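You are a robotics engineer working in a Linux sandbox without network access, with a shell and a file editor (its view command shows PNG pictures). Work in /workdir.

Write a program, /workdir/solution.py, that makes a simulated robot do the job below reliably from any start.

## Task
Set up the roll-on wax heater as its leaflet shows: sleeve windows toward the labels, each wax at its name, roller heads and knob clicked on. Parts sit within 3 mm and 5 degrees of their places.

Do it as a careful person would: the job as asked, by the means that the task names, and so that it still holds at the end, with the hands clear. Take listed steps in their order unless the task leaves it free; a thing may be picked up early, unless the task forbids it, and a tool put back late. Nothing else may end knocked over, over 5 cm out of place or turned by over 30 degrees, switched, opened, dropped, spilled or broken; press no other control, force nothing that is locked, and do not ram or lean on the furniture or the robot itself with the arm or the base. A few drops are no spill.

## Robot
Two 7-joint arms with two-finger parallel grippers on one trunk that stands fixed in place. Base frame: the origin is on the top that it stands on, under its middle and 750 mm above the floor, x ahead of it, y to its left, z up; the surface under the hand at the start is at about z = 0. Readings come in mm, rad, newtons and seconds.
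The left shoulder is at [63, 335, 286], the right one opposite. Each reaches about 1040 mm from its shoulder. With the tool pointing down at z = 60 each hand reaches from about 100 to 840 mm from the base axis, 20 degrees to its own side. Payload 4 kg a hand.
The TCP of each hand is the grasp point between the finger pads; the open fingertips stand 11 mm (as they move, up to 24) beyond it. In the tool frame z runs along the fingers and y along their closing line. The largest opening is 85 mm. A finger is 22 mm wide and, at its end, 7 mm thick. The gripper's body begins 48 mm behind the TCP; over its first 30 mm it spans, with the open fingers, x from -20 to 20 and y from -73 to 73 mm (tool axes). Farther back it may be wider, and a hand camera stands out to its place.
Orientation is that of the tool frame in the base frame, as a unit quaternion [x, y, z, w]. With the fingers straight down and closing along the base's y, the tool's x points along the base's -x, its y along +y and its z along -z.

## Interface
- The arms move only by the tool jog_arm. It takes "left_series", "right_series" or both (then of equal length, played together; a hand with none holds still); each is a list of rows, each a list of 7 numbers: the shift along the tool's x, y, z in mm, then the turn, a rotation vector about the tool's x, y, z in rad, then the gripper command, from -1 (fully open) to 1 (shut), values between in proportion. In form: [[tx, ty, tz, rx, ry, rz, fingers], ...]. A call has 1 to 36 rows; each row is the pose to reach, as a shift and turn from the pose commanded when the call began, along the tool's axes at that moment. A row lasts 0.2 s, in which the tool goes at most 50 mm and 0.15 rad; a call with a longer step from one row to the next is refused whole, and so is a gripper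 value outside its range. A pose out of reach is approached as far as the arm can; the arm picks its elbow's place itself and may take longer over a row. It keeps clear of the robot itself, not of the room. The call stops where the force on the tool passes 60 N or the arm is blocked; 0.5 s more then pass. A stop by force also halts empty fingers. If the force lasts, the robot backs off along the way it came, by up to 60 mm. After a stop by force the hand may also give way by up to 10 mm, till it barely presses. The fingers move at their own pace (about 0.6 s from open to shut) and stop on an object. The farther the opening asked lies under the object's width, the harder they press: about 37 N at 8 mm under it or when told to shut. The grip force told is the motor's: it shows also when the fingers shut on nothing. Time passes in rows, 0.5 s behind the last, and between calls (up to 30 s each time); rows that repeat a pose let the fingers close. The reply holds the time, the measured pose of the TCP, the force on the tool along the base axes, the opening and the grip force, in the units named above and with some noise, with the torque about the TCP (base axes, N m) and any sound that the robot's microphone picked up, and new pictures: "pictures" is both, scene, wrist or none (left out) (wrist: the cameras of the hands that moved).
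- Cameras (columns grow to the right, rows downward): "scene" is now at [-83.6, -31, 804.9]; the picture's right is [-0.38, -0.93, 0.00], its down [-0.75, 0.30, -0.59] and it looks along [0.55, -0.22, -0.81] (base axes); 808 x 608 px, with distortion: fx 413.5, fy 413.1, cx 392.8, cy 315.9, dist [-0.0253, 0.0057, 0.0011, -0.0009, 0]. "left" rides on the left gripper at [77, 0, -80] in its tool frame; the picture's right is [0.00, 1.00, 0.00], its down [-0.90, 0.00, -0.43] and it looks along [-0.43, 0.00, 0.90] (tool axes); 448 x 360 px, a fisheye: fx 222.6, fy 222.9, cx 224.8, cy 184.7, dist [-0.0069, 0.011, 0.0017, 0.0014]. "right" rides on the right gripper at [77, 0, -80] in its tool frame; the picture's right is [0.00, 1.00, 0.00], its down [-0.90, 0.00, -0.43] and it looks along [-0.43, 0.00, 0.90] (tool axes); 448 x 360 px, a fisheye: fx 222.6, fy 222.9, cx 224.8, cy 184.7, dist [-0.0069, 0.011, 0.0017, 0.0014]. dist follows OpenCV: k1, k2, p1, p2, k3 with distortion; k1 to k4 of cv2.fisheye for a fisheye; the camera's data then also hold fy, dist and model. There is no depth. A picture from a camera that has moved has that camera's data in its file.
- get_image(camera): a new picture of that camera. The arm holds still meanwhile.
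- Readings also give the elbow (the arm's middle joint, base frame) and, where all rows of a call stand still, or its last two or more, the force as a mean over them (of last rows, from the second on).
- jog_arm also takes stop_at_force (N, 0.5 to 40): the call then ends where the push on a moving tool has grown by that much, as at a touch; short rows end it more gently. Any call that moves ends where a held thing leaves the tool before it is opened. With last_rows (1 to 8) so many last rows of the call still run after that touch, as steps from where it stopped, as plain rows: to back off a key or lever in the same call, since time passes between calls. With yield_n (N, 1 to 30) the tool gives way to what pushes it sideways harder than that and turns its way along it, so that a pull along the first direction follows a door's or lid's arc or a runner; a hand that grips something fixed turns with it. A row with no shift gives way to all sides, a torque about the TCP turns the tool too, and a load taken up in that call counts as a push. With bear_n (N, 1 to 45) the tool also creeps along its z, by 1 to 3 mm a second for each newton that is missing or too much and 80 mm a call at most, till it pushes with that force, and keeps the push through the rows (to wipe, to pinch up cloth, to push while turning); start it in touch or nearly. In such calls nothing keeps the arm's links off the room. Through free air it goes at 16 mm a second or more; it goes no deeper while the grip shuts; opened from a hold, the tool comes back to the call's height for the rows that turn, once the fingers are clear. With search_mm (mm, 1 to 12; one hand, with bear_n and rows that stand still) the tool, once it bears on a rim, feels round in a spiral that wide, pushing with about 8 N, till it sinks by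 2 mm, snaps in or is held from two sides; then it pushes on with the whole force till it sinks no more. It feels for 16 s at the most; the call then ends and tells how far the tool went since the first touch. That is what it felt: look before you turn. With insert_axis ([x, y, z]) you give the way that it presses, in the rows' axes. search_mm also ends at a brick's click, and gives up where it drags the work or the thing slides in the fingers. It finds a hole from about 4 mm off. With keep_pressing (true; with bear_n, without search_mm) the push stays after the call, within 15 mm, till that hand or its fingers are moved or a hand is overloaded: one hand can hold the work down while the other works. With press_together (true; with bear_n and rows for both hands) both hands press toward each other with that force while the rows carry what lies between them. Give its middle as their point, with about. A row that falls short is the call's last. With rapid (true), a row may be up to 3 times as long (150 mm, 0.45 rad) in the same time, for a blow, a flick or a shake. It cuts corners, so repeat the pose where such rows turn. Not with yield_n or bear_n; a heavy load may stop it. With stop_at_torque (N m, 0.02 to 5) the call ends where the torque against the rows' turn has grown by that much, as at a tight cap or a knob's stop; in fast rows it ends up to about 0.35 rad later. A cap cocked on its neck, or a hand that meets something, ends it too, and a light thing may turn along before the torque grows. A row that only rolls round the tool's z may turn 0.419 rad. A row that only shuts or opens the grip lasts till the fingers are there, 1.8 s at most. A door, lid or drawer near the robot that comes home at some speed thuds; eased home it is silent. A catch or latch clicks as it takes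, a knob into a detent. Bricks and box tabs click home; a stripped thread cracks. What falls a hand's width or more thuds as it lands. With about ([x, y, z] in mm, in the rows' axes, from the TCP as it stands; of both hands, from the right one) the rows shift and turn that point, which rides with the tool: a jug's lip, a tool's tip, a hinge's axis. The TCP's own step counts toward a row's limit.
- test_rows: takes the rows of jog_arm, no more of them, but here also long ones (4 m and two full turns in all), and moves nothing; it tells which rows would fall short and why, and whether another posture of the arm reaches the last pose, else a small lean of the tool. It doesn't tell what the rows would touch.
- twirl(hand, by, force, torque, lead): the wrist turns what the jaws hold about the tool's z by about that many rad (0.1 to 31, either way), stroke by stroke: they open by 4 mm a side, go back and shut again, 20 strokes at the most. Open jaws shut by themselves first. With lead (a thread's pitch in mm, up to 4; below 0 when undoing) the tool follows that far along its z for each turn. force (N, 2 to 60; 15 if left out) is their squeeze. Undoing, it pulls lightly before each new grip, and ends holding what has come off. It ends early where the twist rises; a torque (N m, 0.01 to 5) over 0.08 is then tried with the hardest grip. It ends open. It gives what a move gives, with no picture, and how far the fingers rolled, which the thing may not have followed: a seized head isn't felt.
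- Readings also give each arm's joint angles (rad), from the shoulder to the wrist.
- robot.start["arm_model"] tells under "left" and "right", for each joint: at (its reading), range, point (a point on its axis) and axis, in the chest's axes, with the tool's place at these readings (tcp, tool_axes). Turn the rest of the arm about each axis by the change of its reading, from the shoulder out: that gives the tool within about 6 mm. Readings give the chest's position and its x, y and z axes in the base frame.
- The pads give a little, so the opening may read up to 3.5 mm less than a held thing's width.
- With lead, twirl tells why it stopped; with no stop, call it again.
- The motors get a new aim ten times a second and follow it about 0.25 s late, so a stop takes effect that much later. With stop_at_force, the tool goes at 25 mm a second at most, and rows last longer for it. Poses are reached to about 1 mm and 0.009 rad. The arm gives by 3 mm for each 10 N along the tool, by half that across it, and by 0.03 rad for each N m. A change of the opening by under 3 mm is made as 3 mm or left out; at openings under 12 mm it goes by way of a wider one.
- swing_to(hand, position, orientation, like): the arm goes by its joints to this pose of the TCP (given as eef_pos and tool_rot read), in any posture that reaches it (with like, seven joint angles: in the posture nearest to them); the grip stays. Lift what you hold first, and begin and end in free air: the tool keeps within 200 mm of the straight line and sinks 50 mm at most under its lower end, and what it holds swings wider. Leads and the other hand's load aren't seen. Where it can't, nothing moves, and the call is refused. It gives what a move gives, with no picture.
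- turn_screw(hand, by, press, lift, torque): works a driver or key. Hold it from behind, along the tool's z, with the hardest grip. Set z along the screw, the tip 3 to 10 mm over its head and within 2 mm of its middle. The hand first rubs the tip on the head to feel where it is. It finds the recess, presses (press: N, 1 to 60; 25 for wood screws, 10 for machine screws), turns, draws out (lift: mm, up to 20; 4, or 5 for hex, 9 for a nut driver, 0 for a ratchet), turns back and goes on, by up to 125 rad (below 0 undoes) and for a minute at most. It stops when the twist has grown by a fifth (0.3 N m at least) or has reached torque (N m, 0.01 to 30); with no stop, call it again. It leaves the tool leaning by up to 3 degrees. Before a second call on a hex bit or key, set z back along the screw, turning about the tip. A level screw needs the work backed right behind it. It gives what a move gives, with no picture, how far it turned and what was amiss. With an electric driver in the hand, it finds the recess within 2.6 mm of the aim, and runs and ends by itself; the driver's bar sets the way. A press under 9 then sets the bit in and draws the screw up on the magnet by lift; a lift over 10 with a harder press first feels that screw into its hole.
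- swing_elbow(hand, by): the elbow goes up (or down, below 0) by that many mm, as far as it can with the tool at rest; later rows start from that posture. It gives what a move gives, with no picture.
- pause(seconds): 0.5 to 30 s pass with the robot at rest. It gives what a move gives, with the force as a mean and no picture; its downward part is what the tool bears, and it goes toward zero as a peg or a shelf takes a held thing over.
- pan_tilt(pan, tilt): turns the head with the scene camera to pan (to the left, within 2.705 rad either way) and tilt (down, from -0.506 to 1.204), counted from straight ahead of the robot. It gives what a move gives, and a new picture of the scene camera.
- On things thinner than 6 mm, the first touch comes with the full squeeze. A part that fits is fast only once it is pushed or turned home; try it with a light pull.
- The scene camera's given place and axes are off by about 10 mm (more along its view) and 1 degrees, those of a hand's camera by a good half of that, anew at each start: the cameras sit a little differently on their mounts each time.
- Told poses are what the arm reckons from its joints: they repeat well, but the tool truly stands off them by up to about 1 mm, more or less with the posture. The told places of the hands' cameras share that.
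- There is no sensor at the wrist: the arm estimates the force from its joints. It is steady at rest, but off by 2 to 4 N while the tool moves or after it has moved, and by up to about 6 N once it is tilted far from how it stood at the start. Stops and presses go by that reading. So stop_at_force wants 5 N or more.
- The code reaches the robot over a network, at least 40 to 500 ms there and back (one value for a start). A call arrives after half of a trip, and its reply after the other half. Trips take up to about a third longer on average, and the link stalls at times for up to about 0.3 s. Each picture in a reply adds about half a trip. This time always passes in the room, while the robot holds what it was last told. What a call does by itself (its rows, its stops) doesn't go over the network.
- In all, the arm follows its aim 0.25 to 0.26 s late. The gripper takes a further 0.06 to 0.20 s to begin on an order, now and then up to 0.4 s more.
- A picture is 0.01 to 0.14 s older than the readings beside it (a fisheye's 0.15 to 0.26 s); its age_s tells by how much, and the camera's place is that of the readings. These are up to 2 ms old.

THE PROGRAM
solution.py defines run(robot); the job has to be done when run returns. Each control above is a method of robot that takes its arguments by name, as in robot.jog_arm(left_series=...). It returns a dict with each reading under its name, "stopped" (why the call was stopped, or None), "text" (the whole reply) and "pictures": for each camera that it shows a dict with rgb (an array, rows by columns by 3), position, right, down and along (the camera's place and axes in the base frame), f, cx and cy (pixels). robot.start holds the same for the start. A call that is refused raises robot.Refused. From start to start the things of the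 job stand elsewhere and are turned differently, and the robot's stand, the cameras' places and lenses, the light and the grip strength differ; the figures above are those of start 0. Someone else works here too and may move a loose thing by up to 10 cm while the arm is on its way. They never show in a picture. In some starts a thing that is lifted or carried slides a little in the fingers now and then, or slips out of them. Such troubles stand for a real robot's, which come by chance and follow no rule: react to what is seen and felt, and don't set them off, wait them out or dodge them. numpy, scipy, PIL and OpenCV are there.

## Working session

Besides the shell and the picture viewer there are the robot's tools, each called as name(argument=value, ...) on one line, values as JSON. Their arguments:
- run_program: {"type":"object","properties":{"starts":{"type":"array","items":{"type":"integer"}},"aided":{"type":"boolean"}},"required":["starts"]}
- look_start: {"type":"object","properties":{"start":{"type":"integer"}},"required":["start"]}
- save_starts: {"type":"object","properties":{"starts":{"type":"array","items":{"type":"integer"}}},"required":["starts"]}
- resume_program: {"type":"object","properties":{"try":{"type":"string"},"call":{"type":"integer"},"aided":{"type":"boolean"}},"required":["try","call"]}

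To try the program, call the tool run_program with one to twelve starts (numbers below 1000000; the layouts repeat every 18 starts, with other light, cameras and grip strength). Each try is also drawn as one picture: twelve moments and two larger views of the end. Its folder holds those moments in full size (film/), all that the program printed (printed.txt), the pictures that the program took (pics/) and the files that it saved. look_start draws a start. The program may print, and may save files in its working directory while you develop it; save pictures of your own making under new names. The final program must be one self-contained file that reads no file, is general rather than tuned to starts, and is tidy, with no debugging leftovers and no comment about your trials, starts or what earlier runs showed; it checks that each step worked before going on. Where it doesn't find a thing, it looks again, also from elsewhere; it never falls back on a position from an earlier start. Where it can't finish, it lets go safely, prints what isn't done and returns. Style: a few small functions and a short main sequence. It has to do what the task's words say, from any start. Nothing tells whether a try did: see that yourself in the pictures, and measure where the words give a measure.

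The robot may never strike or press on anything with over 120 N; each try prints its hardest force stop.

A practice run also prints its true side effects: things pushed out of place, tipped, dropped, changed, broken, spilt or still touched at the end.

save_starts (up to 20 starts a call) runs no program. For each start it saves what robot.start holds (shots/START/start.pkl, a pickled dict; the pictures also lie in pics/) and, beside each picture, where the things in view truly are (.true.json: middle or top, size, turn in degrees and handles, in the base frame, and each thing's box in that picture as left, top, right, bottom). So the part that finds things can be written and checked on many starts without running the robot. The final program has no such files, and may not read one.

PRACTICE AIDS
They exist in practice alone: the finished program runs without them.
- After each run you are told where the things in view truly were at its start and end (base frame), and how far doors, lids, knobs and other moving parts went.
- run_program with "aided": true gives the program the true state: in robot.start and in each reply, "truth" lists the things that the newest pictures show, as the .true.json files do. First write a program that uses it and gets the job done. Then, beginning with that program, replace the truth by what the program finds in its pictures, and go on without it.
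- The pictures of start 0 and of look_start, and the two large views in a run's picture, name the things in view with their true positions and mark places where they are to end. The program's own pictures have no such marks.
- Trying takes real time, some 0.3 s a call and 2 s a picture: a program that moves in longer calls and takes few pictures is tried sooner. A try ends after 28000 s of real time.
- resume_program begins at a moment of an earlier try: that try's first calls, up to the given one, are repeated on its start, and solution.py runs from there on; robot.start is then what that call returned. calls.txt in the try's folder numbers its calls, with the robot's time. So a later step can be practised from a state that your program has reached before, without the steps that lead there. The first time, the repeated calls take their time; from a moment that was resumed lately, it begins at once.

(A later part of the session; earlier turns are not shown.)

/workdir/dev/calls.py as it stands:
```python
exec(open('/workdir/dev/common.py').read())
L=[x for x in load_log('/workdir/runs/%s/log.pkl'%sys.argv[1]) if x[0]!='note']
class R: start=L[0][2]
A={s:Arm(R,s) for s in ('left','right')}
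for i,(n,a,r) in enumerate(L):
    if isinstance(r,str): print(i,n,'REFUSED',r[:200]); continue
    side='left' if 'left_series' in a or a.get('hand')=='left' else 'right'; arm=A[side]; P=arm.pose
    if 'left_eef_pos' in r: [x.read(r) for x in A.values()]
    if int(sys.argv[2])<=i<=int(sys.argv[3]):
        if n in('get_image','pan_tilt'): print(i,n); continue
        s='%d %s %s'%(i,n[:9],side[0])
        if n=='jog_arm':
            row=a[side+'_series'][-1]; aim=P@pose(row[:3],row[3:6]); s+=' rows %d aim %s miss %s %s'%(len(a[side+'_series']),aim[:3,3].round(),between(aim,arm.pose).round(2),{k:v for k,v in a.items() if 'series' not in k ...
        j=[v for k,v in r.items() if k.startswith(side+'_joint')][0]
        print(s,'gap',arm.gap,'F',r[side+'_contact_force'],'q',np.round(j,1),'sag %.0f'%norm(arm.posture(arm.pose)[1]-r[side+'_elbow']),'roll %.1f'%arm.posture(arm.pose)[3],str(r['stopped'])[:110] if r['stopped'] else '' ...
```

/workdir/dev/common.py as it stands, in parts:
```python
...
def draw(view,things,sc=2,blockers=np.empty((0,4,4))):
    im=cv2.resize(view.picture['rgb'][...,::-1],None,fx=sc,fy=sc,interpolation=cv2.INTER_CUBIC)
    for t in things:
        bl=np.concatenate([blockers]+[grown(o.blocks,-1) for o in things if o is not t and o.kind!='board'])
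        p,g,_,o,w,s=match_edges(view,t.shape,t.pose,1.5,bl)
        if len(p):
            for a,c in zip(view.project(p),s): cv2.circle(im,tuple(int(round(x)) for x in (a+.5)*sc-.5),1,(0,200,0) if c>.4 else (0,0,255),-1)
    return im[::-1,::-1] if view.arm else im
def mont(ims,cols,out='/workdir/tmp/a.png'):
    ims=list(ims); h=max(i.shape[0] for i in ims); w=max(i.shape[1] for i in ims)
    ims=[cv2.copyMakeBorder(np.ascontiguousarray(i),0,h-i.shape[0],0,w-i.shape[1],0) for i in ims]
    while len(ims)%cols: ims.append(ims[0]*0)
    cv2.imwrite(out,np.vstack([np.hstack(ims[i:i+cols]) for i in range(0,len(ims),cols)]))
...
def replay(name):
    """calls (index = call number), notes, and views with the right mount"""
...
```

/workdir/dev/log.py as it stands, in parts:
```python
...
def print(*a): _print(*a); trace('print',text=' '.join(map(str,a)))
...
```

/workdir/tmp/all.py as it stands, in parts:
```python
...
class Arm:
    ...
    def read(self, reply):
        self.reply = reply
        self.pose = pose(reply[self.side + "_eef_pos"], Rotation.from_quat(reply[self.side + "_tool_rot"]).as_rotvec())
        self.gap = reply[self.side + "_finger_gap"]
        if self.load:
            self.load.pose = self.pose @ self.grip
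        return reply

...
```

run_program(starts=[54,55,56,57,58,59,60,61,62,64,65,68], aided=true)

```text
start 54: the program ran to its end; ended at 3302 s after 1224 calls; force stops 0; side effects: none; picture: runs/018_start54/film.png
truly, at the start (base frame, mm): heater dock middle [496.0, -281.0, 32.0], turned -45.0 degrees; heating sleeve middle [187.0, -156.0, 52.0], turned 122.0 degrees; honey roll-on cartridge middle [505.0, -488.0, 63.0], turned -19.0 degrees; roller cover middle [325.0, -254.0, 20.0], turned 103.0 degrees; heating sleeve middle [237.0, -81.0, 52.0], turned -45.0 degrees; rose roll-on cartridge middle [760.0, -655.0, 13.0], turned -91.0 degrees; roller cover middle [272.0, -185.0, 20.0], turned -62.0 degrees; heating sleeve middle [269.0, 6.0, 52.0], turned -165.0 degrees; aloe roll-on cartridge middle [368.0, -451.0, 13.0], turned -84.0 degrees; roller cover middle [347.0, -131.0, 20.0], turned -16.0 degrees; roller head middle [562.0, -540.0, 23.0], turned -55.0 degrees; roller head middle [642.0, -492.0, 23.0], turned -63.0 degrees; roller head middle [689.0, -437.0, 23.0], turned -79.0 degrees; heat knob middle [392.0, -288.0, 18.0], turned 68.0 degrees; wax heater leaflet middle [571.0, -106.0, 133.0], turned -46.0 degrees; wax board middle [467.0, -311.0, 4.0], turned -45.0 degrees
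truly, at the end (base frame, mm): heater dock middle [497.0, -281.0, 32.0], turned -45.0 degrees; heating sleeve middle [548.0, -321.0, 68.0], turned -45.0 degrees; honey roll-on cartridge middle [429.0, -201.0, 91.0], turned -44.0 degrees; roller cover middle [325.0, -254.0, 20.0], turned 103.0 degrees; heating sleeve middle [488.0, -261.0, 68.0], turned -45.0 degrees; rose roll-on cartridge middle [488.0, -261.0, 89.0], turned -45.0 degrees; roller cover middle [268.0, -186.0, 20.0], turned -67.0 degrees; heating sleeve middle [429.0, -201.0, 68.0], turned -45.0 degrees; aloe roll-on cartridge middle [334.0, -196.0, 57.0], turned 154.0 degrees; roller cover middle [348.0, -131.0, 20.0], turned -16.0 degrees; roller head middle [562.0, -540.0, 23.0], turned -55.0 degrees; roller head middle [642.0, -492.0, 23.0], turned -63.0 degrees; roller head middle [689.0, -437.0, 23.0], turned -79.0 degrees; heat knob middle [591.0, -369.0, 54.0], turned 29.0 degrees
aloe cartridge: the aloe slipped out of the fingers
aloe cartridge: no aloe is to be seen
aloe cartridge: no aloe is to be seen
aloe cartridge: no aloe is to be seen
aloe cartridge: no aloe is to be seen
aloe cartridge: no aloe is to be seen
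aloe cartridge: no aloe is to be seen
aloe cartridge: no aloe is to be seen
aloe cartridge: no aloe is to be seen
aloe cartridge: no aloe is to be seen
aloe cartridge: no aloe is to be seen
aloe cartridge: no aloe is to be seen
aloe cartridge: no aloe is to be seen
aloe cartridge: no aloe is to be seen
Not done: aloe cartridge, honey roller head, rose roller head, aloe roller head, honey cover, rose cover, aloe cover

start 55: the program ran to its end; ended at 1373 s after 524 calls; force stops 0; side effects: none; picture: runs/018_start55/film.png
truly, at the start (base frame, mm): heater dock middle [428.0, -216.0, 32.0], turned -46.0 degrees; heating sleeve middle [55.0, -162.0, 44.0], turned -24.0 degrees; honey roll-on cartridge middle [687.0, -400.0, 63.0], turned 122.0 degrees; roller cover middle [190.0, -140.0, 20.0], turned -46.0 degrees; heating sleeve middle [199.0, -47.0, 52.0], turned 54.0 degrees; rose roll-on cartridge middle [611.0, -529.0, 63.0], turned -78.0 degrees; roller cover middle [263.0, -100.0, 20.0], turned -129.0 degrees; heating sleeve middle [219.0, 61.0, 52.0], turned -168.0 degrees; aloe roll-on cartridge middle [352.0, -427.0, 17.0], turned 159.0 degrees; roller cover middle [290.0, -42.0, 20.0], turned -46.0 degrees; roller head middle [473.0, -403.0, 23.0], turned -43.0 degrees; roller head middle [548.0, -406.0, 23.0], turned -46.0 degrees; roller head middle [598.0, -357.0, 23.0], turned -46.0 degrees; heat knob middle [312.0, -275.0, 18.0], turned -15.0 degrees; wax heater leaflet middle [514.0, -26.0, 133.0], turned -49.0 degrees; wax board middle [398.0, -245.0, 4.0], turned -46.0 degrees
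truly, at the end (base frame, mm): heater dock middle [428.0, -215.0, 32.0], turned -46.0 degrees; heating sleeve middle [479.0, -256.0, 68.0], turned -46.0 degrees; honey roll-on cartridge middle [361.0, -133.0, 89.0], turned -46.0 degrees; roller cover middle [420.0, -194.0, 160.0], turned -46.0 degrees; heating sleeve middle [361.0, -133.0, 68.0], turned -46.0 degrees; rose roll-on cartridge middle [420.0, -194.0, 89.0], turned -46.0 degrees; roller cover middle [479.0, -256.0, 160.0], turned 134.0 degrees; heating sleeve middle [420.0, -195.0, 68.0], turned -46.0 degrees; aloe roll-on cartridge middle [479.0, -256.0, 89.0], turned -46.0 degrees; roller cover middle [361.0, -133.0, 160.0], turned -46.0 degrees; roller head middle [420.0, -194.0, 151.0], turned -46.0 degrees; roller head middle [361.0, -133.0, 150.0], turned 134.0 degrees; roller head middle [479.0, -256.0, 150.0], turned -46.0 degrees; heat knob middle [520.0, -304.0, 54.0], turned -143.0 degrees
The heater is set up.

start 56: the program ran to its end; ended at 1079 s after 465 calls; force stops 0; side effects: none; picture: runs/018_start56/film.png
truly, at the start (base frame, mm): heater dock middle [426.0, -211.0, 32.0], turned -45.0 degrees; heating sleeve middle [80.0, -192.0, 44.0], turned -32.0 degrees; honey roll-on cartridge middle [715.0, -426.0, 63.0], turned 90.0 degrees; roller cover middle [205.0, -170.0, 20.0], turned 78.0 degrees; heating sleeve middle [202.0, -49.0, 52.0], turned 175.0 degrees; rose roll-on cartridge middle [476.0, -638.0, 55.0], turned 65.0 degrees; roller cover middle [347.0, -279.0, 20.0], turned 9.0 degrees; heating sleeve middle [218.0, 42.0, 52.0], turned -45.0 degrees; aloe roll-on cartridge middle [649.0, -480.0, 63.0], turned 105.0 degrees; roller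 cover middle [295.0, -52.0, 20.0], turned -132.0 degrees; roller head middle [499.0, -449.0, 23.0], turned -45.0 degrees; roller head middle [568.0, -416.0, 23.0], turned 68.0 degrees; roller head middle [630.0, -365.0, 23.0], turned -37.0 degrees; heat knob middle [266.0, -226.0, 18.0], turned -127.0 degrees; wax heater leaflet middle [574.0, -89.0, 133.0], turned -45.0 degrees; wax board middle [396.0, -240.0, 4.0], turned -45.0 degrees
truly, at the end (base frame, mm): heater dock middle [426.0, -210.0, 32.0], turned -45.0 degrees; heating sleeve middle [477.0, -250.0, 68.0], turned -45.0 degrees; honey roll-on cartridge middle [358.0, -130.0, 89.0], turned -45.0 degrees; roller cover middle [358.0, -130.0, 160.0], turned -45.0 degrees; heating sleeve middle [417.0, -190.0, 68.0], turned -45.0 degrees; rose roll-on cartridge middle [417.0, -190.0, 89.0], turned 135.0 degrees; roller cover middle [477.0, -251.0, 160.0], turned 134.0 degrees; heating sleeve middle [357.0, -130.0, 68.0], turned -45.0 degrees; aloe roll-on cartridge middle [477.0, -250.0, 89.0], turned 135.0 degrees; roller cover middle [418.0, -190.0, 160.0], turned 135.0 degrees; roller head middle [417.0, -190.0, 150.0], turned -45.0 degrees; roller head middle [358.0, -130.0, 150.0], turned -45.0 degrees; roller head middle [477.0, -250.0, 150.0], turned -45.0 degrees; heat knob middle [520.0, -298.0, 54.0], turned 111.0 degrees
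The heater is set up.

start 57: the program ran to its end; ended at 1134 s after 488 calls; force stops 0; side effects: none; picture: runs/018_start57/film.png
truly, at the start (base frame, mm): heater dock middle [505.0, -297.0, 32.0], turned -46.0 degrees; heating sleeve middle [196.0, -143.0, 52.0], turned -46.0 degrees; honey roll-on cartridge middle [771.0, -508.0, 63.0], turned -24.0 degrees; roller cover middle [268.0, -220.0, 20.0], turned -46.0 degrees; heating sleeve middle [230.0, -63.0, 52.0], turned -102.0 degrees; rose roll-on cartridge middle [543.0, -663.0, 55.0], turned -13.0 degrees; roller cover middle [337.0, -186.0, 20.0], turned 137.0 degrees; heating sleeve middle [418.0, -17.0, 44.0], turned -119.0 degrees; aloe roll-on cartridge middle [731.0, -573.0, 63.0], turned -99.0 degrees; roller cover middle [369.0, -122.0, 20.0], turned -46.0 degrees; roller head middle [529.0, -470.0, 23.0], turned 118.0 degrees; roller head middle [662.0, -521.0, 23.0], turned 103.0 degrees; roller head middle [712.0, -448.0, 23.0], turned -112.0 degrees; heat knob middle [364.0, -274.0, 18.0], turned 131.0 degrees; wax board middle [475.0, -326.0, 4.0], turned -46.0 degrees; wax heater leaflet middle [682.0, -197.0, 133.0], turned -43.0 degrees
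truly, at the end (base frame, mm): heater dock middle [506.0, -297.0, 32.0], turned -46.0 degrees; heating sleeve middle [557.0, -338.0, 68.0], turned -46.0 degrees; honey roll-on cartridge middle [439.0, -215.0, 89.0], turned -46.0 degrees; roller cover middle [557.0, -338.0, 160.0], turned -46.0 degrees; heating sleeve middle [498.0, -276.0, 68.0], turned -46.0 degrees; rose roll-on cartridge middle [499.0, -277.0, 89.0], turned -46.0 degrees; roller cover middle [499.0, -277.0, 160.0], turned -46.0 degrees; heating sleeve middle [439.0, -215.0, 68.0], turned -46.0 degrees; aloe roll-on cartridge middle [557.0, -338.0, 89.0], turned -46.0 degrees; roller cover middle [440.0, -215.0, 160.0], turned 134.0 degrees; roller head middle [557.0, -338.0, 150.0], turned 134.0 degrees; roller head middle [439.0, -215.0, 150.0], turned 134.0 degrees; roller head middle [499.0, -277.0, 151.0], turned -46.0 degrees; heat knob middle [598.0, -386.0, 54.0], turned 32.0 degrees
first look: the right camera shows the dock too poorly
first look: the right camera shows the dock too poorly
aloe roller head: the head is not where it was
The heater is set up.

start 58: the program ran to its end; ended at 1159 s after 447 calls; force stops 0; side effects: none; picture: runs/018_start58/film.png
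truly, at the start (base frame, mm): heater dock middle [451.0, -212.0, 32.0], turned -48.0 degrees; heating sleeve middle [58.0, -147.0, 44.0], turned 157.0 degrees; honey roll-on cartridge middle [477.0, -378.0, 63.0], turned 45.0 degrees; roller cover middle [211.0, -106.0, 20.0], turned -141.0 degrees; heating sleeve middle [139.0, 28.0, 52.0], turned -152.0 degrees; rose roll-on cartridge middle [425.0, -612.0, 55.0], turned 136.0 degrees; roller cover middle [313.0, -244.0, 20.0], turned -72.0 degrees; heating sleeve middle [205.0, 83.0, 52.0], turned -4.0 degrees; aloe roll-on cartridge middle [680.0, -431.0, 63.0], turned 126.0 degrees; roller cover middle [308.0, -63.0, 20.0], turned -124.0 degrees; roller head middle [378.0, -349.0, 23.0], turned -62.0 degrees; roller head middle [548.0, -399.0, 23.0], turned -45.0 degrees; roller head middle [622.0, -338.0, 23.0], turned 174.0 degrees; heat knob middle [221.0, -186.0, 18.0], turned -69.0 degrees; wax heater leaflet middle [527.0, -38.0, 133.0], turned -44.0 degrees; wax board middle [396.0, -240.0, 4.0], turned -45.0 degrees
truly, at the end (base frame, mm): heater dock middle [452.0, -212.0, 32.0], turned -48.0 degrees; heating sleeve middle [501.0, -255.0, 68.0], turned -48.0 degrees; honey roll-on cartridge middle [389.0, -127.0, 89.0], turned -48.0 degrees; roller cover middle [389.0, -128.0, 160.0], turned 132.0 degrees; heating sleeve middle [389.0, -127.0, 68.0], turned -48.0 degrees; rose roll-on cartridge middle [445.0, -192.0, 89.0], turned 132.0 degrees; roller cover middle [446.0, -191.0, 160.0], turned 132.0 degrees; heating sleeve middle [446.0, -191.0, 68.0], turned -48.0 degrees; aloe roll-on cartridge middle [501.0, -255.0, 89.0], turned 132.0 degrees; roller cover middle [502.0, -254.0, 160.0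], turned 132.0 degrees; roller head middle [501.0, -255.0, 150.0], turned -48.0 degrees; roller head middle [445.0, -192.0, 151.0], turned -48.0 degrees; roller head middle [389.0, -127.0, 151.0], turned -48.0 degrees; heat knob middle [541.0, -304.0, 54.0], turned -90.0 degrees
The heater is set up.

start 59: the program ran to its end; ended at 1412 s after 562 calls; force stops 0; side effects: none; picture: runs/018_start59/film.png
truly, at the start (base frame, mm): heater dock middle [426.0, -211.0, 32.0], turned -45.0 degrees; heating sleeve middle [93.0, -182.0, 44.0], turned 14.0 degrees; honey roll-on cartridge middle [461.0, -379.0, 63.0], turned 148.0 degrees; roller cover middle [202.0, -102.0, 20.0], turned -101.0 degrees; heating sleeve middle [57.0, 70.0, 19.0], turned -129.0 degrees; rose roll-on cartridge middle [613.0, -614.0, 55.0], turned -83.0 degrees; roller cover middle [340.0, -319.0, 20.0], turned 98.0 degrees; heating sleeve middle [190.0, 90.0, 52.0], turned -92.0 degrees; aloe roll-on cartridge middle [758.0, -358.0, 13.0], turned -20.0 degrees; roller cover middle [315.0, -28.0, 20.0], turned -77.0 degrees; roller head middle [473.0, -476.0, 20.0], turned 152.0 degrees; roller head middle [599.0, -401.0, 23.0], turned -142.0 degrees; roller head middle [632.0, -338.0, 23.0], turned 144.0 degrees; heat knob middle [296.0, -203.0, 18.0], turned -124.0 degrees; wax heater leaflet middle [550.0, -47.0, 133.0], turned -46.0 degrees; wax board middle [396.0, -240.0, 4.0], turned -45.0 degrees
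truly, at the end (base frame, mm): heater dock middle [427.0, -210.0, 32.0], turned -45.0 degrees; heating sleeve middle [418.0, -190.0, 68.0], turned -45.0 degrees; honey roll-on cartridge middle [357.0, -131.0, 89.0], turned -45.0 degrees; roller cover middle [417.0, -190.0, 160.0], turned -45.0 degrees; heating sleeve middle [479.0, -251.0, 68.0], turned -45.0 degrees; rose roll-on cartridge middle [418.0, -190.0, 89.0], turned -45.0 degrees; roller cover middle [479.0, -251.0, 160.0], turned -45.0 degrees; heating sleeve middle [358.0, -131.0, 68.0], turned -45.0 degrees; aloe roll-on cartridge middle [479.0, -251.0, 89.0], turned -45.0 degrees; roller cover middle [357.0, -131.0, 160.0], turned 134.0 degrees; roller head middle [479.0, -251.0, 150.0], turned 135.0 degrees; roller head middle [357.0, -131.0, 151.0], turned 134.0 degrees; roller head middle [418.0, -190.0, 150.0], turned 135.0 degrees; heat knob middle [520.0, -298.0, 54.0], turned -76.0 degrees
The heater is set up.

start 60: the program ran to its end; ended at 1254 s after 519 calls; force stops 0; side effects: none; picture: runs/018_start60/film.png
truly, at the start (base frame, mm): heater dock middle [426.0, -211.0, 32.0], turned -45.0 degrees; heating sleeve middle [127.0, -99.0, 52.0], turned 56.0 degrees; honey roll-on cartridge middle [707.0, -448.0, 63.0], turned 102.0 degrees; roller cover middle [353.0, -315.0, 20.0], turned -151.0 degrees; heating sleeve middle [127.0, -1.0, 52.0], turned 50.0 degrees; rose roll-on cartridge middle [554.0, -489.0, 63.0], turned 7.0 degrees; roller cover middle [297.0, -252.0, 20.0], turned 135.0 degrees; heating sleeve middle [306.0, 39.0, 48.0], turned -167.0 degrees; aloe roll-on cartridge middle [619.0, -424.0, 63.0], turned 133.0 degrees; roller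 cover middle [333.0, -26.0, 19.0], turned 52.0 degrees; roller head middle [430.0, -387.0, 23.0], turned 150.0 degrees; roller head middle [548.0, -400.0, 23.0], turned -45.0 degrees; roller head middle [598.0, -350.0, 23.0], turned -45.0 degrees; heat knob middle [216.0, -210.0, 16.0], turned -47.0 degrees; wax heater leaflet middle [603.0, -125.0, 133.0], turned -48.0 degrees; wax board middle [396.0, -240.0, 4.0], turned -45.0 degrees
truly, at the end (base frame, mm): heater dock middle [426.0, -211.0, 32.0], turned -45.0 degrees; heating sleeve middle [419.0, -191.0, 68.0], turned -45.0 degrees; honey roll-on cartridge middle [359.0, -130.0, 89.0], turned -45.0 degrees; roller cover middle [359.0, -130.0, 160.0], turned 135.0 degrees; heating sleeve middle [478.0, -251.0, 68.0], turned -45.0 degrees; rose roll-on cartridge middle [419.0, -191.0, 89.0], turned -45.0 degrees; roller cover middle [478.0, -250.0, 160.0], turned -45.0 degrees; heating sleeve middle [359.0, -131.0, 68.0], turned -45.0 degrees; aloe roll-on cartridge middle [478.0, -250.0, 89.0], turned 135.0 degrees; roller cover middle [419.0, -191.0, 160.0], turned -45.0 degrees; roller head middle [359.0, -130.0, 151.0], turned -45.0 degrees; roller head middle [478.0, -250.0, 151.0], turned -45.0 degrees; roller head middle [419.0, -191.0, 151.0], turned -45.0 degrees; heat knob middle [519.0, -298.0, 54.0], turned -85.0 degrees
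honey cartridge: the honey slipped out of the fingers
aloe cover: the cover slipped out of the fingers
The heater is set up.

start 61: the program ran to its end; ended at 1458 s after 544 calls; force stops 0; side effects: none; picture: runs/018_start61/film.png
truly, at the start (base frame, mm): heater dock middle [355.0, -281.0, 32.0], turned -45.0 degrees; heating sleeve middle [54.0, -157.0, 52.0], turned -15.0 degrees; honey roll-on cartridge middle [603.0, -453.0, 63.0], turned 149.0 degrees; roller cover middle [117.0, -209.0, 20.0], turned -45.0 degrees; heating sleeve middle [85.0, -89.0, 52.0], turned 122.0 degrees; rose roll-on cartridge middle [379.0, -668.0, 55.0], turned -105.0 degrees; roller cover middle [166.0, -159.0, 20.0], turned -45.0 degrees; heating sleeve middle [180.0, 30.0, 47.0], turned -10.0 degrees; aloe roll-on cartridge middle [592.0, -673.0, 13.0], turned 10.0 degrees; roller cover middle [216.0, -110.0, 20.0], turned -45.0 degrees; roller head middle [368.0, -511.0, 20.0], turned 142.0 degrees; roller head middle [477.0, -470.0, 23.0], turned -45.0 degrees; roller head middle [527.0, -421.0, 23.0], turned -45.0 degrees; heat knob middle [158.0, -255.0, 18.0], turned 0.0 degrees; wax heater leaflet middle [505.0, -156.0, 133.0], turned -51.0 degrees; client towel middle [773.0, -635.0, 29.0], its own corners [[739.0, -735.0, 3.0], [772.0, -603.0, 3.0], [849.0, -504.0, 3.0], [717.0, -724.0, 29.0]], 19% lying open
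truly, at the end (base frame, mm): heater dock middle [356.0, -281.0, 32.0], turned -45.0 degrees; heating sleeve middle [408.0, -323.0, 68.0], turned -45.0 degrees; honey roll-on cartridge middle [288.0, -201.0, 89.0], turned 135.0 degrees; roller cover middle [407.0, -322.0, 160.0], turned 135.0 degrees; heating sleeve middle [348.0, -261.0, 68.0], turned -45.0 degrees; rose roll-on cartridge middle [348.0, -261.0, 89.0], turned -45.0 degrees; roller cover middle [348.0, -261.0, 160.0], turned -45.0 degrees; heating sleeve middle [288.0, -201.0, 68.0], turned -45.0 degrees; aloe roll-on cartridge middle [407.0, -322.0, 89.0], turned 135.0 degrees; roller cover middle [288.0, -202.0, 160.0], turned 135.0 degrees; roller head middle [348.0, -261.0, 151.0], turned 135.0 degrees; roller head middle [288.0, -201.0, 150.0], turned -45.0 degrees; roller head middle [407.0, -322.0, 150.0], turned -45.0 degrees; heat knob middle [449.0, -369.0, 54.0], turned -34.0 degrees
aloe sleeve: the sleeve slipped out of the fingers
The heater is set up.

start 62: the program ran to its end; ended at 1541 s after 632 calls; force stops 0; side effects: none; picture: runs/018_start62/film.png
truly, at the start (base frame, mm): heater dock middle [355.0, -281.0, 32.0], turned -45.0 degrees; heating sleeve middle [-5.0, -229.0, 44.0], turned 10.0 degrees; honey roll-on cartridge middle [684.0, -587.0, 25.0], turned -62.0 degrees; roller cover middle [249.0, -337.0, 20.0], turned 18.0 degrees; heating sleeve middle [58.0, -103.0, 52.0], turned 72.0 degrees; rose roll-on cartridge middle [401.0, -637.0, 25.0], turned -149.0 degrees; roller cover middle [173.0, -124.0, 20.0], turned 90.0 degrees; heating sleeve middle [105.0, 22.0, 51.0], turned 77.0 degrees; aloe roll-on cartridge middle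 [281.0, -504.0, 13.0], turned 106.0 degrees; roller cover middle [260.0, -107.0, 20.0], turned -135.0 degrees; roller head middle [428.0, -520.0, 23.0], turned -45.0 degrees; roller head middle [477.0, -470.0, 23.0], turned -45.0 degrees; roller head middle [527.0, -421.0, 23.0], turned -45.0 degrees; heat knob middle [183.0, -298.0, 18.0], turned -111.0 degrees; wax heater leaflet middle [502.0, -149.0, 133.0], turned -44.0 degrees; wax board middle [325.0, -311.0, 4.0], turned -45.0 degrees
truly, at the end (base frame, mm): heater dock middle [355.0, -282.0, 32.0], turned -45.0 degrees; heating sleeve middle [407.0, -322.0, 68.0], turned -45.0 degrees; honey roll-on cartridge middle [287.0, -203.0, 89.0], turned -45.0 degrees; roller cover middle [407.0, -321.0, 160.0], turned -45.0 degrees; heating sleeve middle [287.0, -202.0, 68.0], turned -45.0 degrees; rose roll-on cartridge middle [346.0, -262.0, 89.0], turned -45.0 degrees; roller cover middle [287.0, -202.0, 160.0], turned -46.0 degrees; heating sleeve middle [346.0, -262.0, 68.0], turned -45.0 degrees; aloe roll-on cartridge middle [407.0, -321.0, 89.0], turned -45.0 degrees; roller cover middle [346.0, -262.0, 160.0], turned 135.0 degrees; roller head middle [287.0, -202.0, 151.0], turned 135.0 degrees; roller head middle [346.0, -262.0, 151.0], turned -45.0 degrees; roller head middle [407.0, -321.0, 150.0], turned -46.0 degrees; heat knob middle [449.0, -369.0, 54.0], turned 160.0 degrees
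honey cartridge: the honey is not where it was
The heater is set up.

start 64: the program ran to its end; ended at 1326 s after 539 calls; force stops 0; side effects: none; picture: runs/018_start64/film.png
truly, at the start (base frame, mm): heater dock middle [496.0, 281.0, 32.0], turned -135.0 degrees; heating sleeve middle [591.0, 566.0, 52.0], turned -70.0 degrees; honey roll-on cartridge middle [276.0, 63.0, 63.0], turned 1.0 degrees; roller cover middle [550.0, 501.0, 20.0], turned 12.0 degrees; heating sleeve middle [697.0, 541.0, 52.0], turned -135.0 degrees; rose roll-on cartridge middle [81.0, 165.0, 25.0], turned 145.0 degrees; roller cover middle [619.0, 470.0, 20.0], turned -135.0 degrees; heating sleeve middle [838.0, 370.0, 44.0], turned -85.0 degrees; aloe roll-on cartridge middle [210.0, -55.0, 13.0], turned 166.0 degrees; roller cover middle [668.0, 421.0, 20.0], turned -135.0 degrees; roller head middle [349.0, 267.0, 23.0], turned -134.0 degrees; roller head middle [308.0, 159.0, 23.0], turned -135.0 degrees; roller head middle [366.0, 50.0, 20.0], turned 146.0 degrees; heat knob middle [453.0, 422.0, 18.0], turned 104.0 degrees; wax heater leaflet middle [645.0, 151.0, 133.0], turned -138.0 degrees; wax board middle [467.0, 311.0, 4.0], turned -135.0 degrees
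truly, at the end (base frame, mm): heater dock middle [498.0, 282.0, 32.0], turned -135.0 degrees; heating sleeve middle [578.0, 351.0, 68.0], turned -135.0 degrees; honey roll-on cartridge middle [578.0, 351.0, 89.0], turned 45.0 degrees; roller cover middle [578.0, 350.0, 160.0], turned 45.0 degrees; heating sleeve middle [518.0, 290.0, 68.0], turned -135.0 degrees; rose roll-on cartridge middle [519.0, 290.0, 89.0], turned -134.0 degrees; roller cover middle [519.0, 290.0, 160.0], turned -135.0 degrees; heating sleeve middle [458.0, 230.0, 68.0], turned -135.0 degrees; aloe roll-on cartridge middle [458.0, 230.0, 89.0], turned -135.0 degrees; roller cover middle [458.0, 230.0, 160.0], turned -135.0 degrees; roller head middle [458.0, 230.0, 151.0], turned 45.0 degrees; roller head middle [578.0, 351.0, 150.0], turned 45.0 degrees; roller head middle [519.0, 290.0, 150.0], turned 45.0 degrees; heat knob middle [410.0, 188.0, 54.0], turned 3.0 degrees; gel polish bottle middle [552.0, -358.0, 171.0], turned 139.0 degrees; gel polish bottle middle [599.0, -405.0, 171.0], turned 131.0 degrees
aloe roller head: the head is not where it was
The heater is set up.

start 65: the program ran to its end; ended at 1356 s after 534 calls; force stops 0; side effects: none; picture: runs/018_start65/film.png
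truly, at the start (base frame, mm): heater dock middle [390.0, -246.0, 32.0], turned -45.0 degrees; heating sleeve middle [78.0, -98.0, 52.0], turned -45.0 degrees; honey roll-on cartridge middle [682.0, -468.0, 63.0], turned 65.0 degrees; roller cover middle [175.0, -216.0, 20.0], turned 46.0 degrees; heating sleeve middle [131.0, -46.0, 52.0], turned -45.0 degrees; rose roll-on cartridge middle [432.0, -552.0, 55.0], turned 100.0 degrees; roller cover middle [199.0, -262.0, 19.0], turned 52.0 degrees; heating sleeve middle [288.0, 53.0, 44.0], turned 40.0 degrees; aloe roll-on cartridge middle [590.0, -455.0, 63.0], turned 92.0 degrees; roller cover middle [300.0, -52.0, 16.0], turned 137.0 degrees; roller head middle [378.0, -424.0, 23.0], turned 66.0 degrees; roller head middle [513.0, -435.0, 23.0], turned -45.0 degrees; roller head middle [562.0, -385.0, 23.0], turned -45.0 degrees; heat knob middle [139.0, -182.0, 18.0], turned -128.0 degrees; wax heater leaflet middle [534.0, -103.0, 133.0], turned -45.0 degrees; wax board middle [361.0, -276.0, 4.0], turned -45.0 degrees
truly, at the end (base frame, mm): heater dock middle [391.0, -246.0, 32.0], turned -45.0 degrees; heating sleeve middle [442.0, -286.0, 68.0], turned -45.0 degrees; honey roll-on cartridge middle [323.0, -167.0, 89.0], turned -45.0 degrees; roller cover middle [442.0, -285.0, 160.0], turned 135.0 degrees; heating sleeve middle [383.0, -226.0, 68.0], turned -45.0 degrees; rose roll-on cartridge middle [383.0, -225.0, 89.0], turned 135.0 degrees; roller cover middle [383.0, -224.0, 160.0], turned -45.0 degrees; heating sleeve middle [323.0, -167.0, 68.0], turned -45.0 degrees; aloe roll-on cartridge middle [442.0, -286.0, 89.0], turned 135.0 degrees; roller cover middle [323.0, -166.0, 160.0],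 turned -45.0 degrees; roller head middle [383.0, -225.0, 150.0], turned 135.0 degrees; roller head middle [323.0, -167.0, 150.0], turned 135.0 degrees; roller head middle [442.0, -286.0, 150.0], turned -45.0 degrees; heat knob middle [485.0, -333.0, 54.0], turned -140.0 degrees
The heater is set up.

start 68: the program ran to its end; ended at 1171 s after 518 calls; force stops 0; side effects: none; picture: runs/018_start68/film.png
truly, at the start (base frame, mm): heater dock middle [496.0, 282.0, 32.0], turned -135.0 degrees; heating sleeve middle [644.0, 593.0, 52.0], turned -135.0 degrees; honey roll-on cartridge middle [247.0, 10.0, 63.0], turned -65.0 degrees; roller cover middle [621.0, 478.0, 20.0], turned 39.0 degrees; heating sleeve middle [696.0, 541.0, 52.0], turned -135.0 degrees; rose roll-on cartridge middle [157.0, 197.0, 55.0], turned -146.0 degrees; roller cover middle [405.0, 401.0, 19.0], turned 6.0 degrees; heating sleeve middle [880.0, 376.0, 44.0], turned -69.0 degrees; aloe roll-on cartridge middle [187.0, -29.0, 17.0], turned -19.0 degrees; roller cover middle [668.0, 421.0, 20.0], turned -135.0 degrees; roller head middle [356.0, 289.0, 23.0], turned -39.0 degrees; roller head middle [295.0, 140.0, 23.0], turned -40.0 degrees; roller head middle [367.0, 86.0, 23.0], turned 176.0 degrees; heat knob middle [491.0, 463.0, 18.0], turned 149.0 degrees; wax board middle [466.0, 311.0, 4.0], turned -135.0 degrees; client towel middle [143.0, -137.0, 29.0], its own corners [[43.0, -102.0, 3.0], [175.0, -136.0, 3.0], [273.0, -212.0, 3.0], [53.0, -80.0, 29.0]], 19% lying open
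truly, at the end (base frame, mm): heater dock middle [496.0, 282.0, 32.0], turned -135.0 degrees; heating sleeve middle [576.0, 350.0, 68.0], turned -135.0 degrees; honey roll-on cartridge middle [576.0, 350.0, 89.0], turned 45.0 degrees; roller cover middle [517.0, 290.0, 160.0], turned 45.0 degrees; heating sleeve middle [516.0, 290.0, 68.0], turned -135.0 degrees; rose roll-on cartridge middle [516.0, 290.0, 89.0], turned -135.0 degrees; roller cover middle [456.0, 231.0, 160.0], turned 45.0 degrees; heating sleeve middle [457.0, 231.0, 68.0], turned -135.0 degrees; aloe roll-on cartridge middle [457.0, 231.0, 89.0], turned 45.0 degrees; roller cover middle [576.0, 351.0, 160.0], turned -135.0 degrees; roller head middle [516.0, 290.0, 151.0], turned -135.0 degrees; roller head middle [457.0, 231.0, 150.0], turned 44.0 degrees; roller head middle [576.0, 350.0, 150.0], turned 45.0 degrees; heat knob middle [409.0, 189.0, 54.0], turned 107.0 degrees; gel polish bottle middle [552.0, -358.0, 171.0], turned 139.0 degrees; gel polish bottle middle [599.0, -405.0, 171.0], turned 131.0 degrees
aloe cartridge: the aloe is not where it was
The heater is set up.
```

```bash
cd /workdir; python3 dev/notes.py 018_start54 230 460 | cut -c1-200 | head -60; for s in 57 62 64 68; do python3 dev/notes.py 018_start$s 0 9999 pick,print | grep -B1 "not where"; done
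```

```text
231 load n=120 kept=0.25 slid=0.75 off=[-4.2 -0.4 3.8 | 0.0 2.2 0.1]
234 down touched=True off=[-0.2 -0.1 -0.1 | -0.1 -0.0 -0.1]
243 inspect kind=rose found=0.71 [ 566.1 -473.     7.7] y164 t0
243 move name=rose cartridge side=right cost=2.94 seats=True skew=0 grip=[ -0.    0.  105.5] y180 t180 end=[ 488.2 -261.6   34. ] y135 t0 part=[ 566.1 -473.     7.7] y164 t0
245 pick n=97 score=0.70 off=[0.0 0.1 0.0 | -0.0 -0.1 0.3]
248 shut gap=26.00 off=[0.3 -0.3 -0.4 | 0.4 -0.1 -0.1]
251 load n=83 kept=0.60 slid=0.61 off=[-0.0 -0.1 0.0 | -0.2 0.0 0.0]
251 holder n=43 first=0.64 score=0.64 off=[-0.7 0.0 -0.0 | 0.0 -0.0 -0.0]
254 load n=83 kept=0.64 slid=0.65 off=[0.0 -0.2 0.1 | -0.2 0.1 -0.0]
254 holder n=55 first=0.62 score=0.62 off=[-0.5 0.1 -0.0 | -0.0 -0.0 0.1]
257 touch over=0.30 off=[0.1 0.3 -0.3 | 0.0 -0.0 0.2]
258 load n=48 kept=0.53 slid=0.56 off=[0.1 0.1 0.1 | 0.1 -0.1 -0.0]
258 in over=0.19 clicked=False
263 dock n=392 score=0.64 off=[-0.2 -0.3 0.0 | 0.0 0.0 -0.0]
263 check score=0.73 off=[0.4 -1.2 -0.1 | -0.6 0.1 -0.1]
269 inspect kind=aloe found=0.79 [ 422.8 -445.4   13. ] y96 t90
269 move name=aloe cartridge side=right cost=10.00 seats=False skew=0 grip=[ -0.  -16.9  46.5] y90 t75 end=[190.7 -12.1  21.1] y-135 t90 part=[ 422.8 -445.4   13. ] y96 t90
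271 pick n=113 score=0.86 off=[-0.0 -0.0 0.3 | 0.1 0.0 0.0]
274 shut gap=50.00 off=[0.9 0.1 -0.9 | 0.1 0.0 0.2]
279 load n=94 kept=0.77 slid=0.77 off=[0.2 -0.0 0.3 | -0.0 0.1 -0.1]
282 down touched=True off=[-0.2 0.4 -0.7 | -0.2 -0.0 -0.4]
289 inspect kind=aloe found=0.85 [190.8 -11.9  21.1] y-135 t90
289 move name=aloe cartridge side=right cost=7.96 seats=False skew=0 grip=[ -0.  -15.1  78.7] y90 t120 end=[ 498.4 -427.     8.4] y15 t0 part=[190.8 -11.9  21.1] y-135 t90
291 pick n=125 score=0.81 off=[0.5 -0.4 -0.2 | -0.1 -0.1 -0.1]
294 shut gap=50.00 off=[-0.5 -0.6 -0.2 | -0.1 -0.2 0.3]
296 print text=aloe cartridge: the aloe slipped out of the fingers
302 dock n=426 score=0.58 off=[0.2 0.3 0.0 | -0.0 0.0 -0.1]
302 check score=0.74 off=[-0.3 -1.7 2.1 | -0.4 0.3 0.2]
318 lost kind=aloe things=
   
322 search kind=aloe left=3 things=
   
342 search kind=aloe left=2 things=
   
351 search kind=aloe left=1 things=
   
370 search kind=aloe left=0 things=
   
370 print text=aloe cartridge: no aloe is to be seen
373 dock n=424 score=0.54 off=[-0.4 -0.3 -0.0 | -0.0 0.0 0.2]
373 check score=0.83 off=[-0.4 0.7 -0.5 | 0.1 -0.0 -0.1]
377 search kind=aloe left=3 things=
   
393 search kind=aloe left=2 things=
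   
402 search kind=aloe left=1 things=
   
419 search kind=aloe left=0 things=
   
419 print text=aloe cartridge: no aloe is to be seen
423 dock n=244 score=0.53 off=[0.0 0.0 -0.0 | -0.0 0.0 -0.0]
423 check score=0.84 off=[-0.5 0.6 -0.9 | -0.2 0.1 -0.1]
446 search kind=aloe left=3 things=
   
339 pick n=124 score=0.04 off=[0.0 0.0 0.0 | -0.0 0.0 0.0]
339 print text=aloe roller head: the head is not where it was
241 pick n=56 score=0.05 off=[-0.0 -0.1 0.0 | -0.0 0.0 0.0]
241 print text=honey cartridge: the honey is not where it was
405 pick n=124 score=0.05 off=[-0.4 0.1 -0.0 | -0.0 -0.0 0.1]
405 print text=aloe roller head: the head is not where it was
267 pick n=133 score=0.07 off=[0.2 -0.0 -0.0 | -0.0 -0.1 -0.0]
267 print text=aloe cartridge: the aloe is not where it was
```

View /workdir/runs/018_start54/film.png

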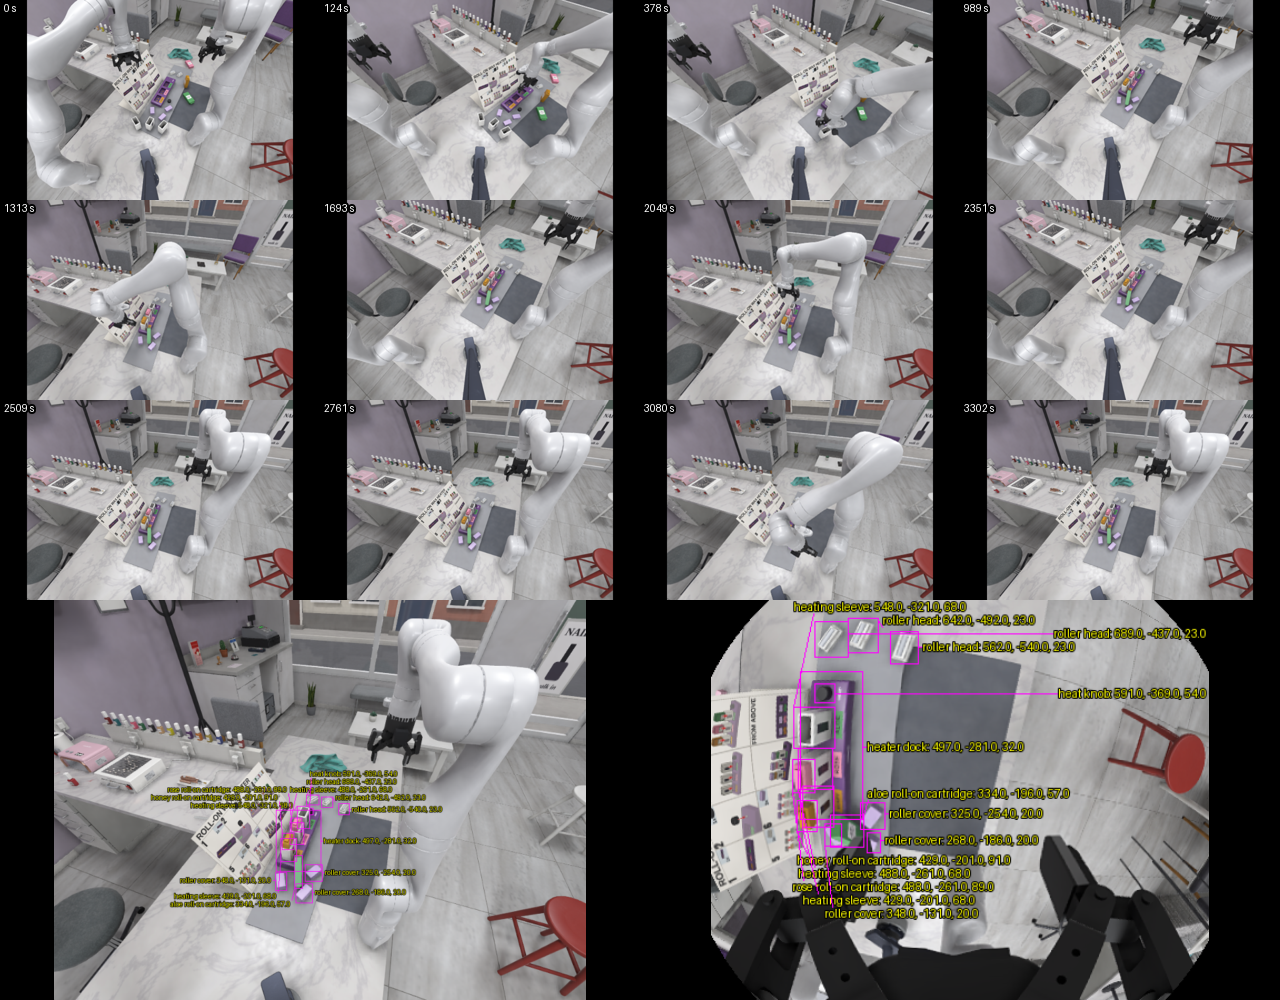

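```bash
cd /workdir && python3 dev/notes.py 018_start54 165 205 | cut -c1-170; python3 dev/calls.py 018_start54 294 318 | cut -c1-170; python3 - <<'E'
exec(open('/workdir/dev/common.py').read())
calls,N,V,arms=replay('018_start54')
cs=[c for c in V if 302<c<=318]; print(cs)
print([t for t in V[cs[0]].truth if 'aloe' in t['name']])
mont([draw(V[c],[],1) for c in cs],4)
E
```

```text
168 dock n=422 score=0.63 off=[0.1 0.4 0.0 | -0.0 0.0 -0.1]
168 check score=0.82 off=[-0.7 0.4 0.8 | 0.2 0.1 -0.2]
174 inspect kind=honey found=0.76 [ 504.9 -487.6    7.7] y161 t0
174 move name=honey cartridge side=right cost=2.94 seats=True skew=0 grip=[ -0.    0.  105.5] y180 t180 end=[ 427.8 -201.6   34.1] y135 t0 part=[ 504.9 -487.6    7.7] y16
176 pick n=97 score=0.76 off=[0.1 -0.3 0.0 | -0.0 0.1 0.2]
179 shut gap=26.00 off=[0.6 -0.2 -0.2 | 0.4 -0.2 0.0]
182 load n=80 kept=0.61 slid=0.61 off=[-0.7 0.1 -0.3 | -0.1 0.2 0.0]
182 holder n=42 first=0.67 score=0.67 off=[-0.6 -0.2 -0.0 | 0.0 -0.0 -0.0]
185 load n=79 kept=0.66 slid=0.67 off=[-0.1 0.0 0.0 | -0.1 0.2 0.0]
185 holder n=57 first=0.69 score=0.69 off=[-0.2 -0.4 -0.0 | -0.0 -0.0 0.1]
188 touch over=77.77 off=[-0.6 -0.4 -77.8 | -0.3 0.0 -0.2]
189 spiral over=-2.33 off=[-0.2 -0.9 2.3 | 0.1 -0.2 -0.7] why=
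190 load n=45 kept=0.46 slid=0.60 off=[-0.3 -0.0 -3.0 | 0.0 -1.4 -0.1]
190 in over=0.69 clicked=False
195 dock n=342 score=0.63 off=[0.1 0.1 -0.0 | -0.0 -0.0 0.1]
195 check score=0.73 off=[0.2 -2.6 2.1 | -1.2 -0.3 0.4]
200 inspect kind=rose found=0.80 [ 704.4 -653.5   12.8] y89 t90
200 move name=rose cartridge side=right cost=10.01 seats=False skew=0 grip=[ 0.  16.9  7.5] y90 t75 end=[177.5 -35.   21.3] y75 t90 part=[ 704.4 -653.5   12.8] y89 t90
202 pick n=95 score=0.78 off=[-0.3 0.0 -0.3 | 0.1 0.1 0.0]
205 shut gap=50.00 off=[-0.1 0.1 0.5 | 0.4 -0.0 -0.2]
294 jog_arm r rows 1 aim [247. -67.  37.] miss [-0.18  0.21  0.11 -0.   -0.   -0.  ]  gap 50.0 F [0.6, -1.2, -1.3] q [ 0.5  0.7 -0.   2.2 -0.9  0.6 -0.4] sag 11 roll -0.4
295 jog_arm r rows 3 aim [247. -67.  62.] miss [-0.09  0.28  0.4   0.    0.   -0.  ]  gap 50.0 F [-1.2, -1.8, -4.1] q [ 0.5  0.6  0.   2.2 -0.9  0.7 -0.5] sag 6 roll -0.5
296 jog_arm r rows 30 aim [ 479. -434.  230.] miss [ 12.96 -32.11  36.09  -0.01  -0.05   0.23]  gap 42.5 F [-0.3, -1.0, -2.2] q [-0.5  0.8  0.2  1.4 -0.6  1.8  2. ] sag 2
297 get_image
298 jog_arm r rows 30 aim [ 584. -343.  260.] miss [-0.53 -0.15 -0.1  -0.   -0.    0.01]  gap 85.2 F [-2.1, -3.2, -0.9] q [ 0.2  0.7  0.8  1.2 -0.8  1.7 -0.6] sag 104 rol
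299 swing_elb r gap 85.2 F [-1.8, -2.3, -0.8] q [-0.   0.7  0.4  1.2 -0.6  1.6 -0.8] sag 51 roll -0.9  
300 jog_arm r rows 16 aim [ 554. -331.  167.] miss [ 0.81  0.57  0.08 -0.   -0.   -0.01]  gap 85.2 F [-0.3, 0.6, -2.0] q [ 0.3  0.6  0.6  1.6 -0.6  1.2 -1.5] sag 90 roll 
301 swing_elb r gap 85.2 F [-0.2, 0.6, -2.5] q [ 0.1  0.6  0.4  1.6 -0.5  1.1 -1.6] sag 51 roll -1.8  
302 get_image
303 jog_arm r rows 25 aim [ 447. -394.  213.] miss [-0.1  -0.29 -0.2  -0.   -0.    0.01]  gap 85.2 F [-0.1, -2.2, -3.1] q [-0.1  0.3  0.1  1.8 -0.   1.  -0.1] sag 1 roll 
304 get_image
305 jog_arm r rows 27 aim [ 424. -372.  213.] miss [ 0.12 -0.   -0.5  -0.01 -0.    0.  ]  gap 85.2 F [2.0, -1.3, -1.3] q [-0.4  0.3 -0.3  1.9  0.1  1.   1.8] sag 35 roll 
306 get_image
307 jog_arm r rows 30 aim [ 421. -395.  213.] miss [-0.01 -0.19  1.05 -0.   -0.   -0.  ]  gap 85.2 F [0.9, -0.6, -1.7] q [-0.   0.2  0.2  1.9 -0.   1.  -0.7] sag 8 roll -
308 jog_arm r rows 16 aim [ 420. -405.  213.] miss [ 0.59 -0.06 -0.3  -0.    0.   -0.  ]  gap 85.2 F [-0.6, -2.0, -1.5] q [ 0.1  0.3  0.4  1.9 -0.1  1.  -1.8] sag 27 roll
309 get_image
310 jog_arm r rows 11 aim [ 456. -299.  265.] miss [-0.18  0.23 -0.7  -0.    0.    0.  ]  gap 85.2 F [1.3, -1.7, -2.0] q [ 0.3  0.1  0.3  1.9 -0.   0.9 -1.9] sag 6 roll -
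311 get_image
312 jog_arm r rows 17 aim [ 510. -294.  269.] miss [ 0.13 -0.03 -0.26  0.    0.   -0.01]  gap 85.2 F [-0.5, -2.2, -0.7] q [ 0.1  0.4  0.1  1.5 -0.   1.2 -0.8] sag 4 roll 
313 get_image
314 jog_arm r rows 22 aim [ 510. -269.  269.] miss [ 0.49 -0.2   0.34 -0.    0.    0.  ]  gap 85.2 F [0.4, -1.6, -0.8] q [-0.   0.4 -0.2  1.5  0.1  1.3  0.6] sag 31 roll 
315 get_image
316 jog_arm r rows 22 aim [ 484. -269.  269.] miss [-0.33 -0.54  0.14 -0.   -0.    0.  ]  gap 85.2 F [0.3, -1.4, -1.6] q [-0.3  0.4 -0.6  1.6  0.2  1.2  2. ] sag 72 roll 
317 swing_elb r gap 85.2 F [-0.1, -1.0, -1.2] q [-0.2  0.4 -0.4  1.6  0.2  1.2  2.1] sag 50 roll 2.2  
318 get_image
[304, 306, 309, 311, 313, 315, 318]
[{'name': 'aloe roll-on cartridge', 'centre': [334.0, -196.0, 57.0], 'size': [50.0, 26.0, 110.0], 'yaw': 154.0, 'tilt': 132, 'foot_top_z': [2.0, 113.0]}]
```

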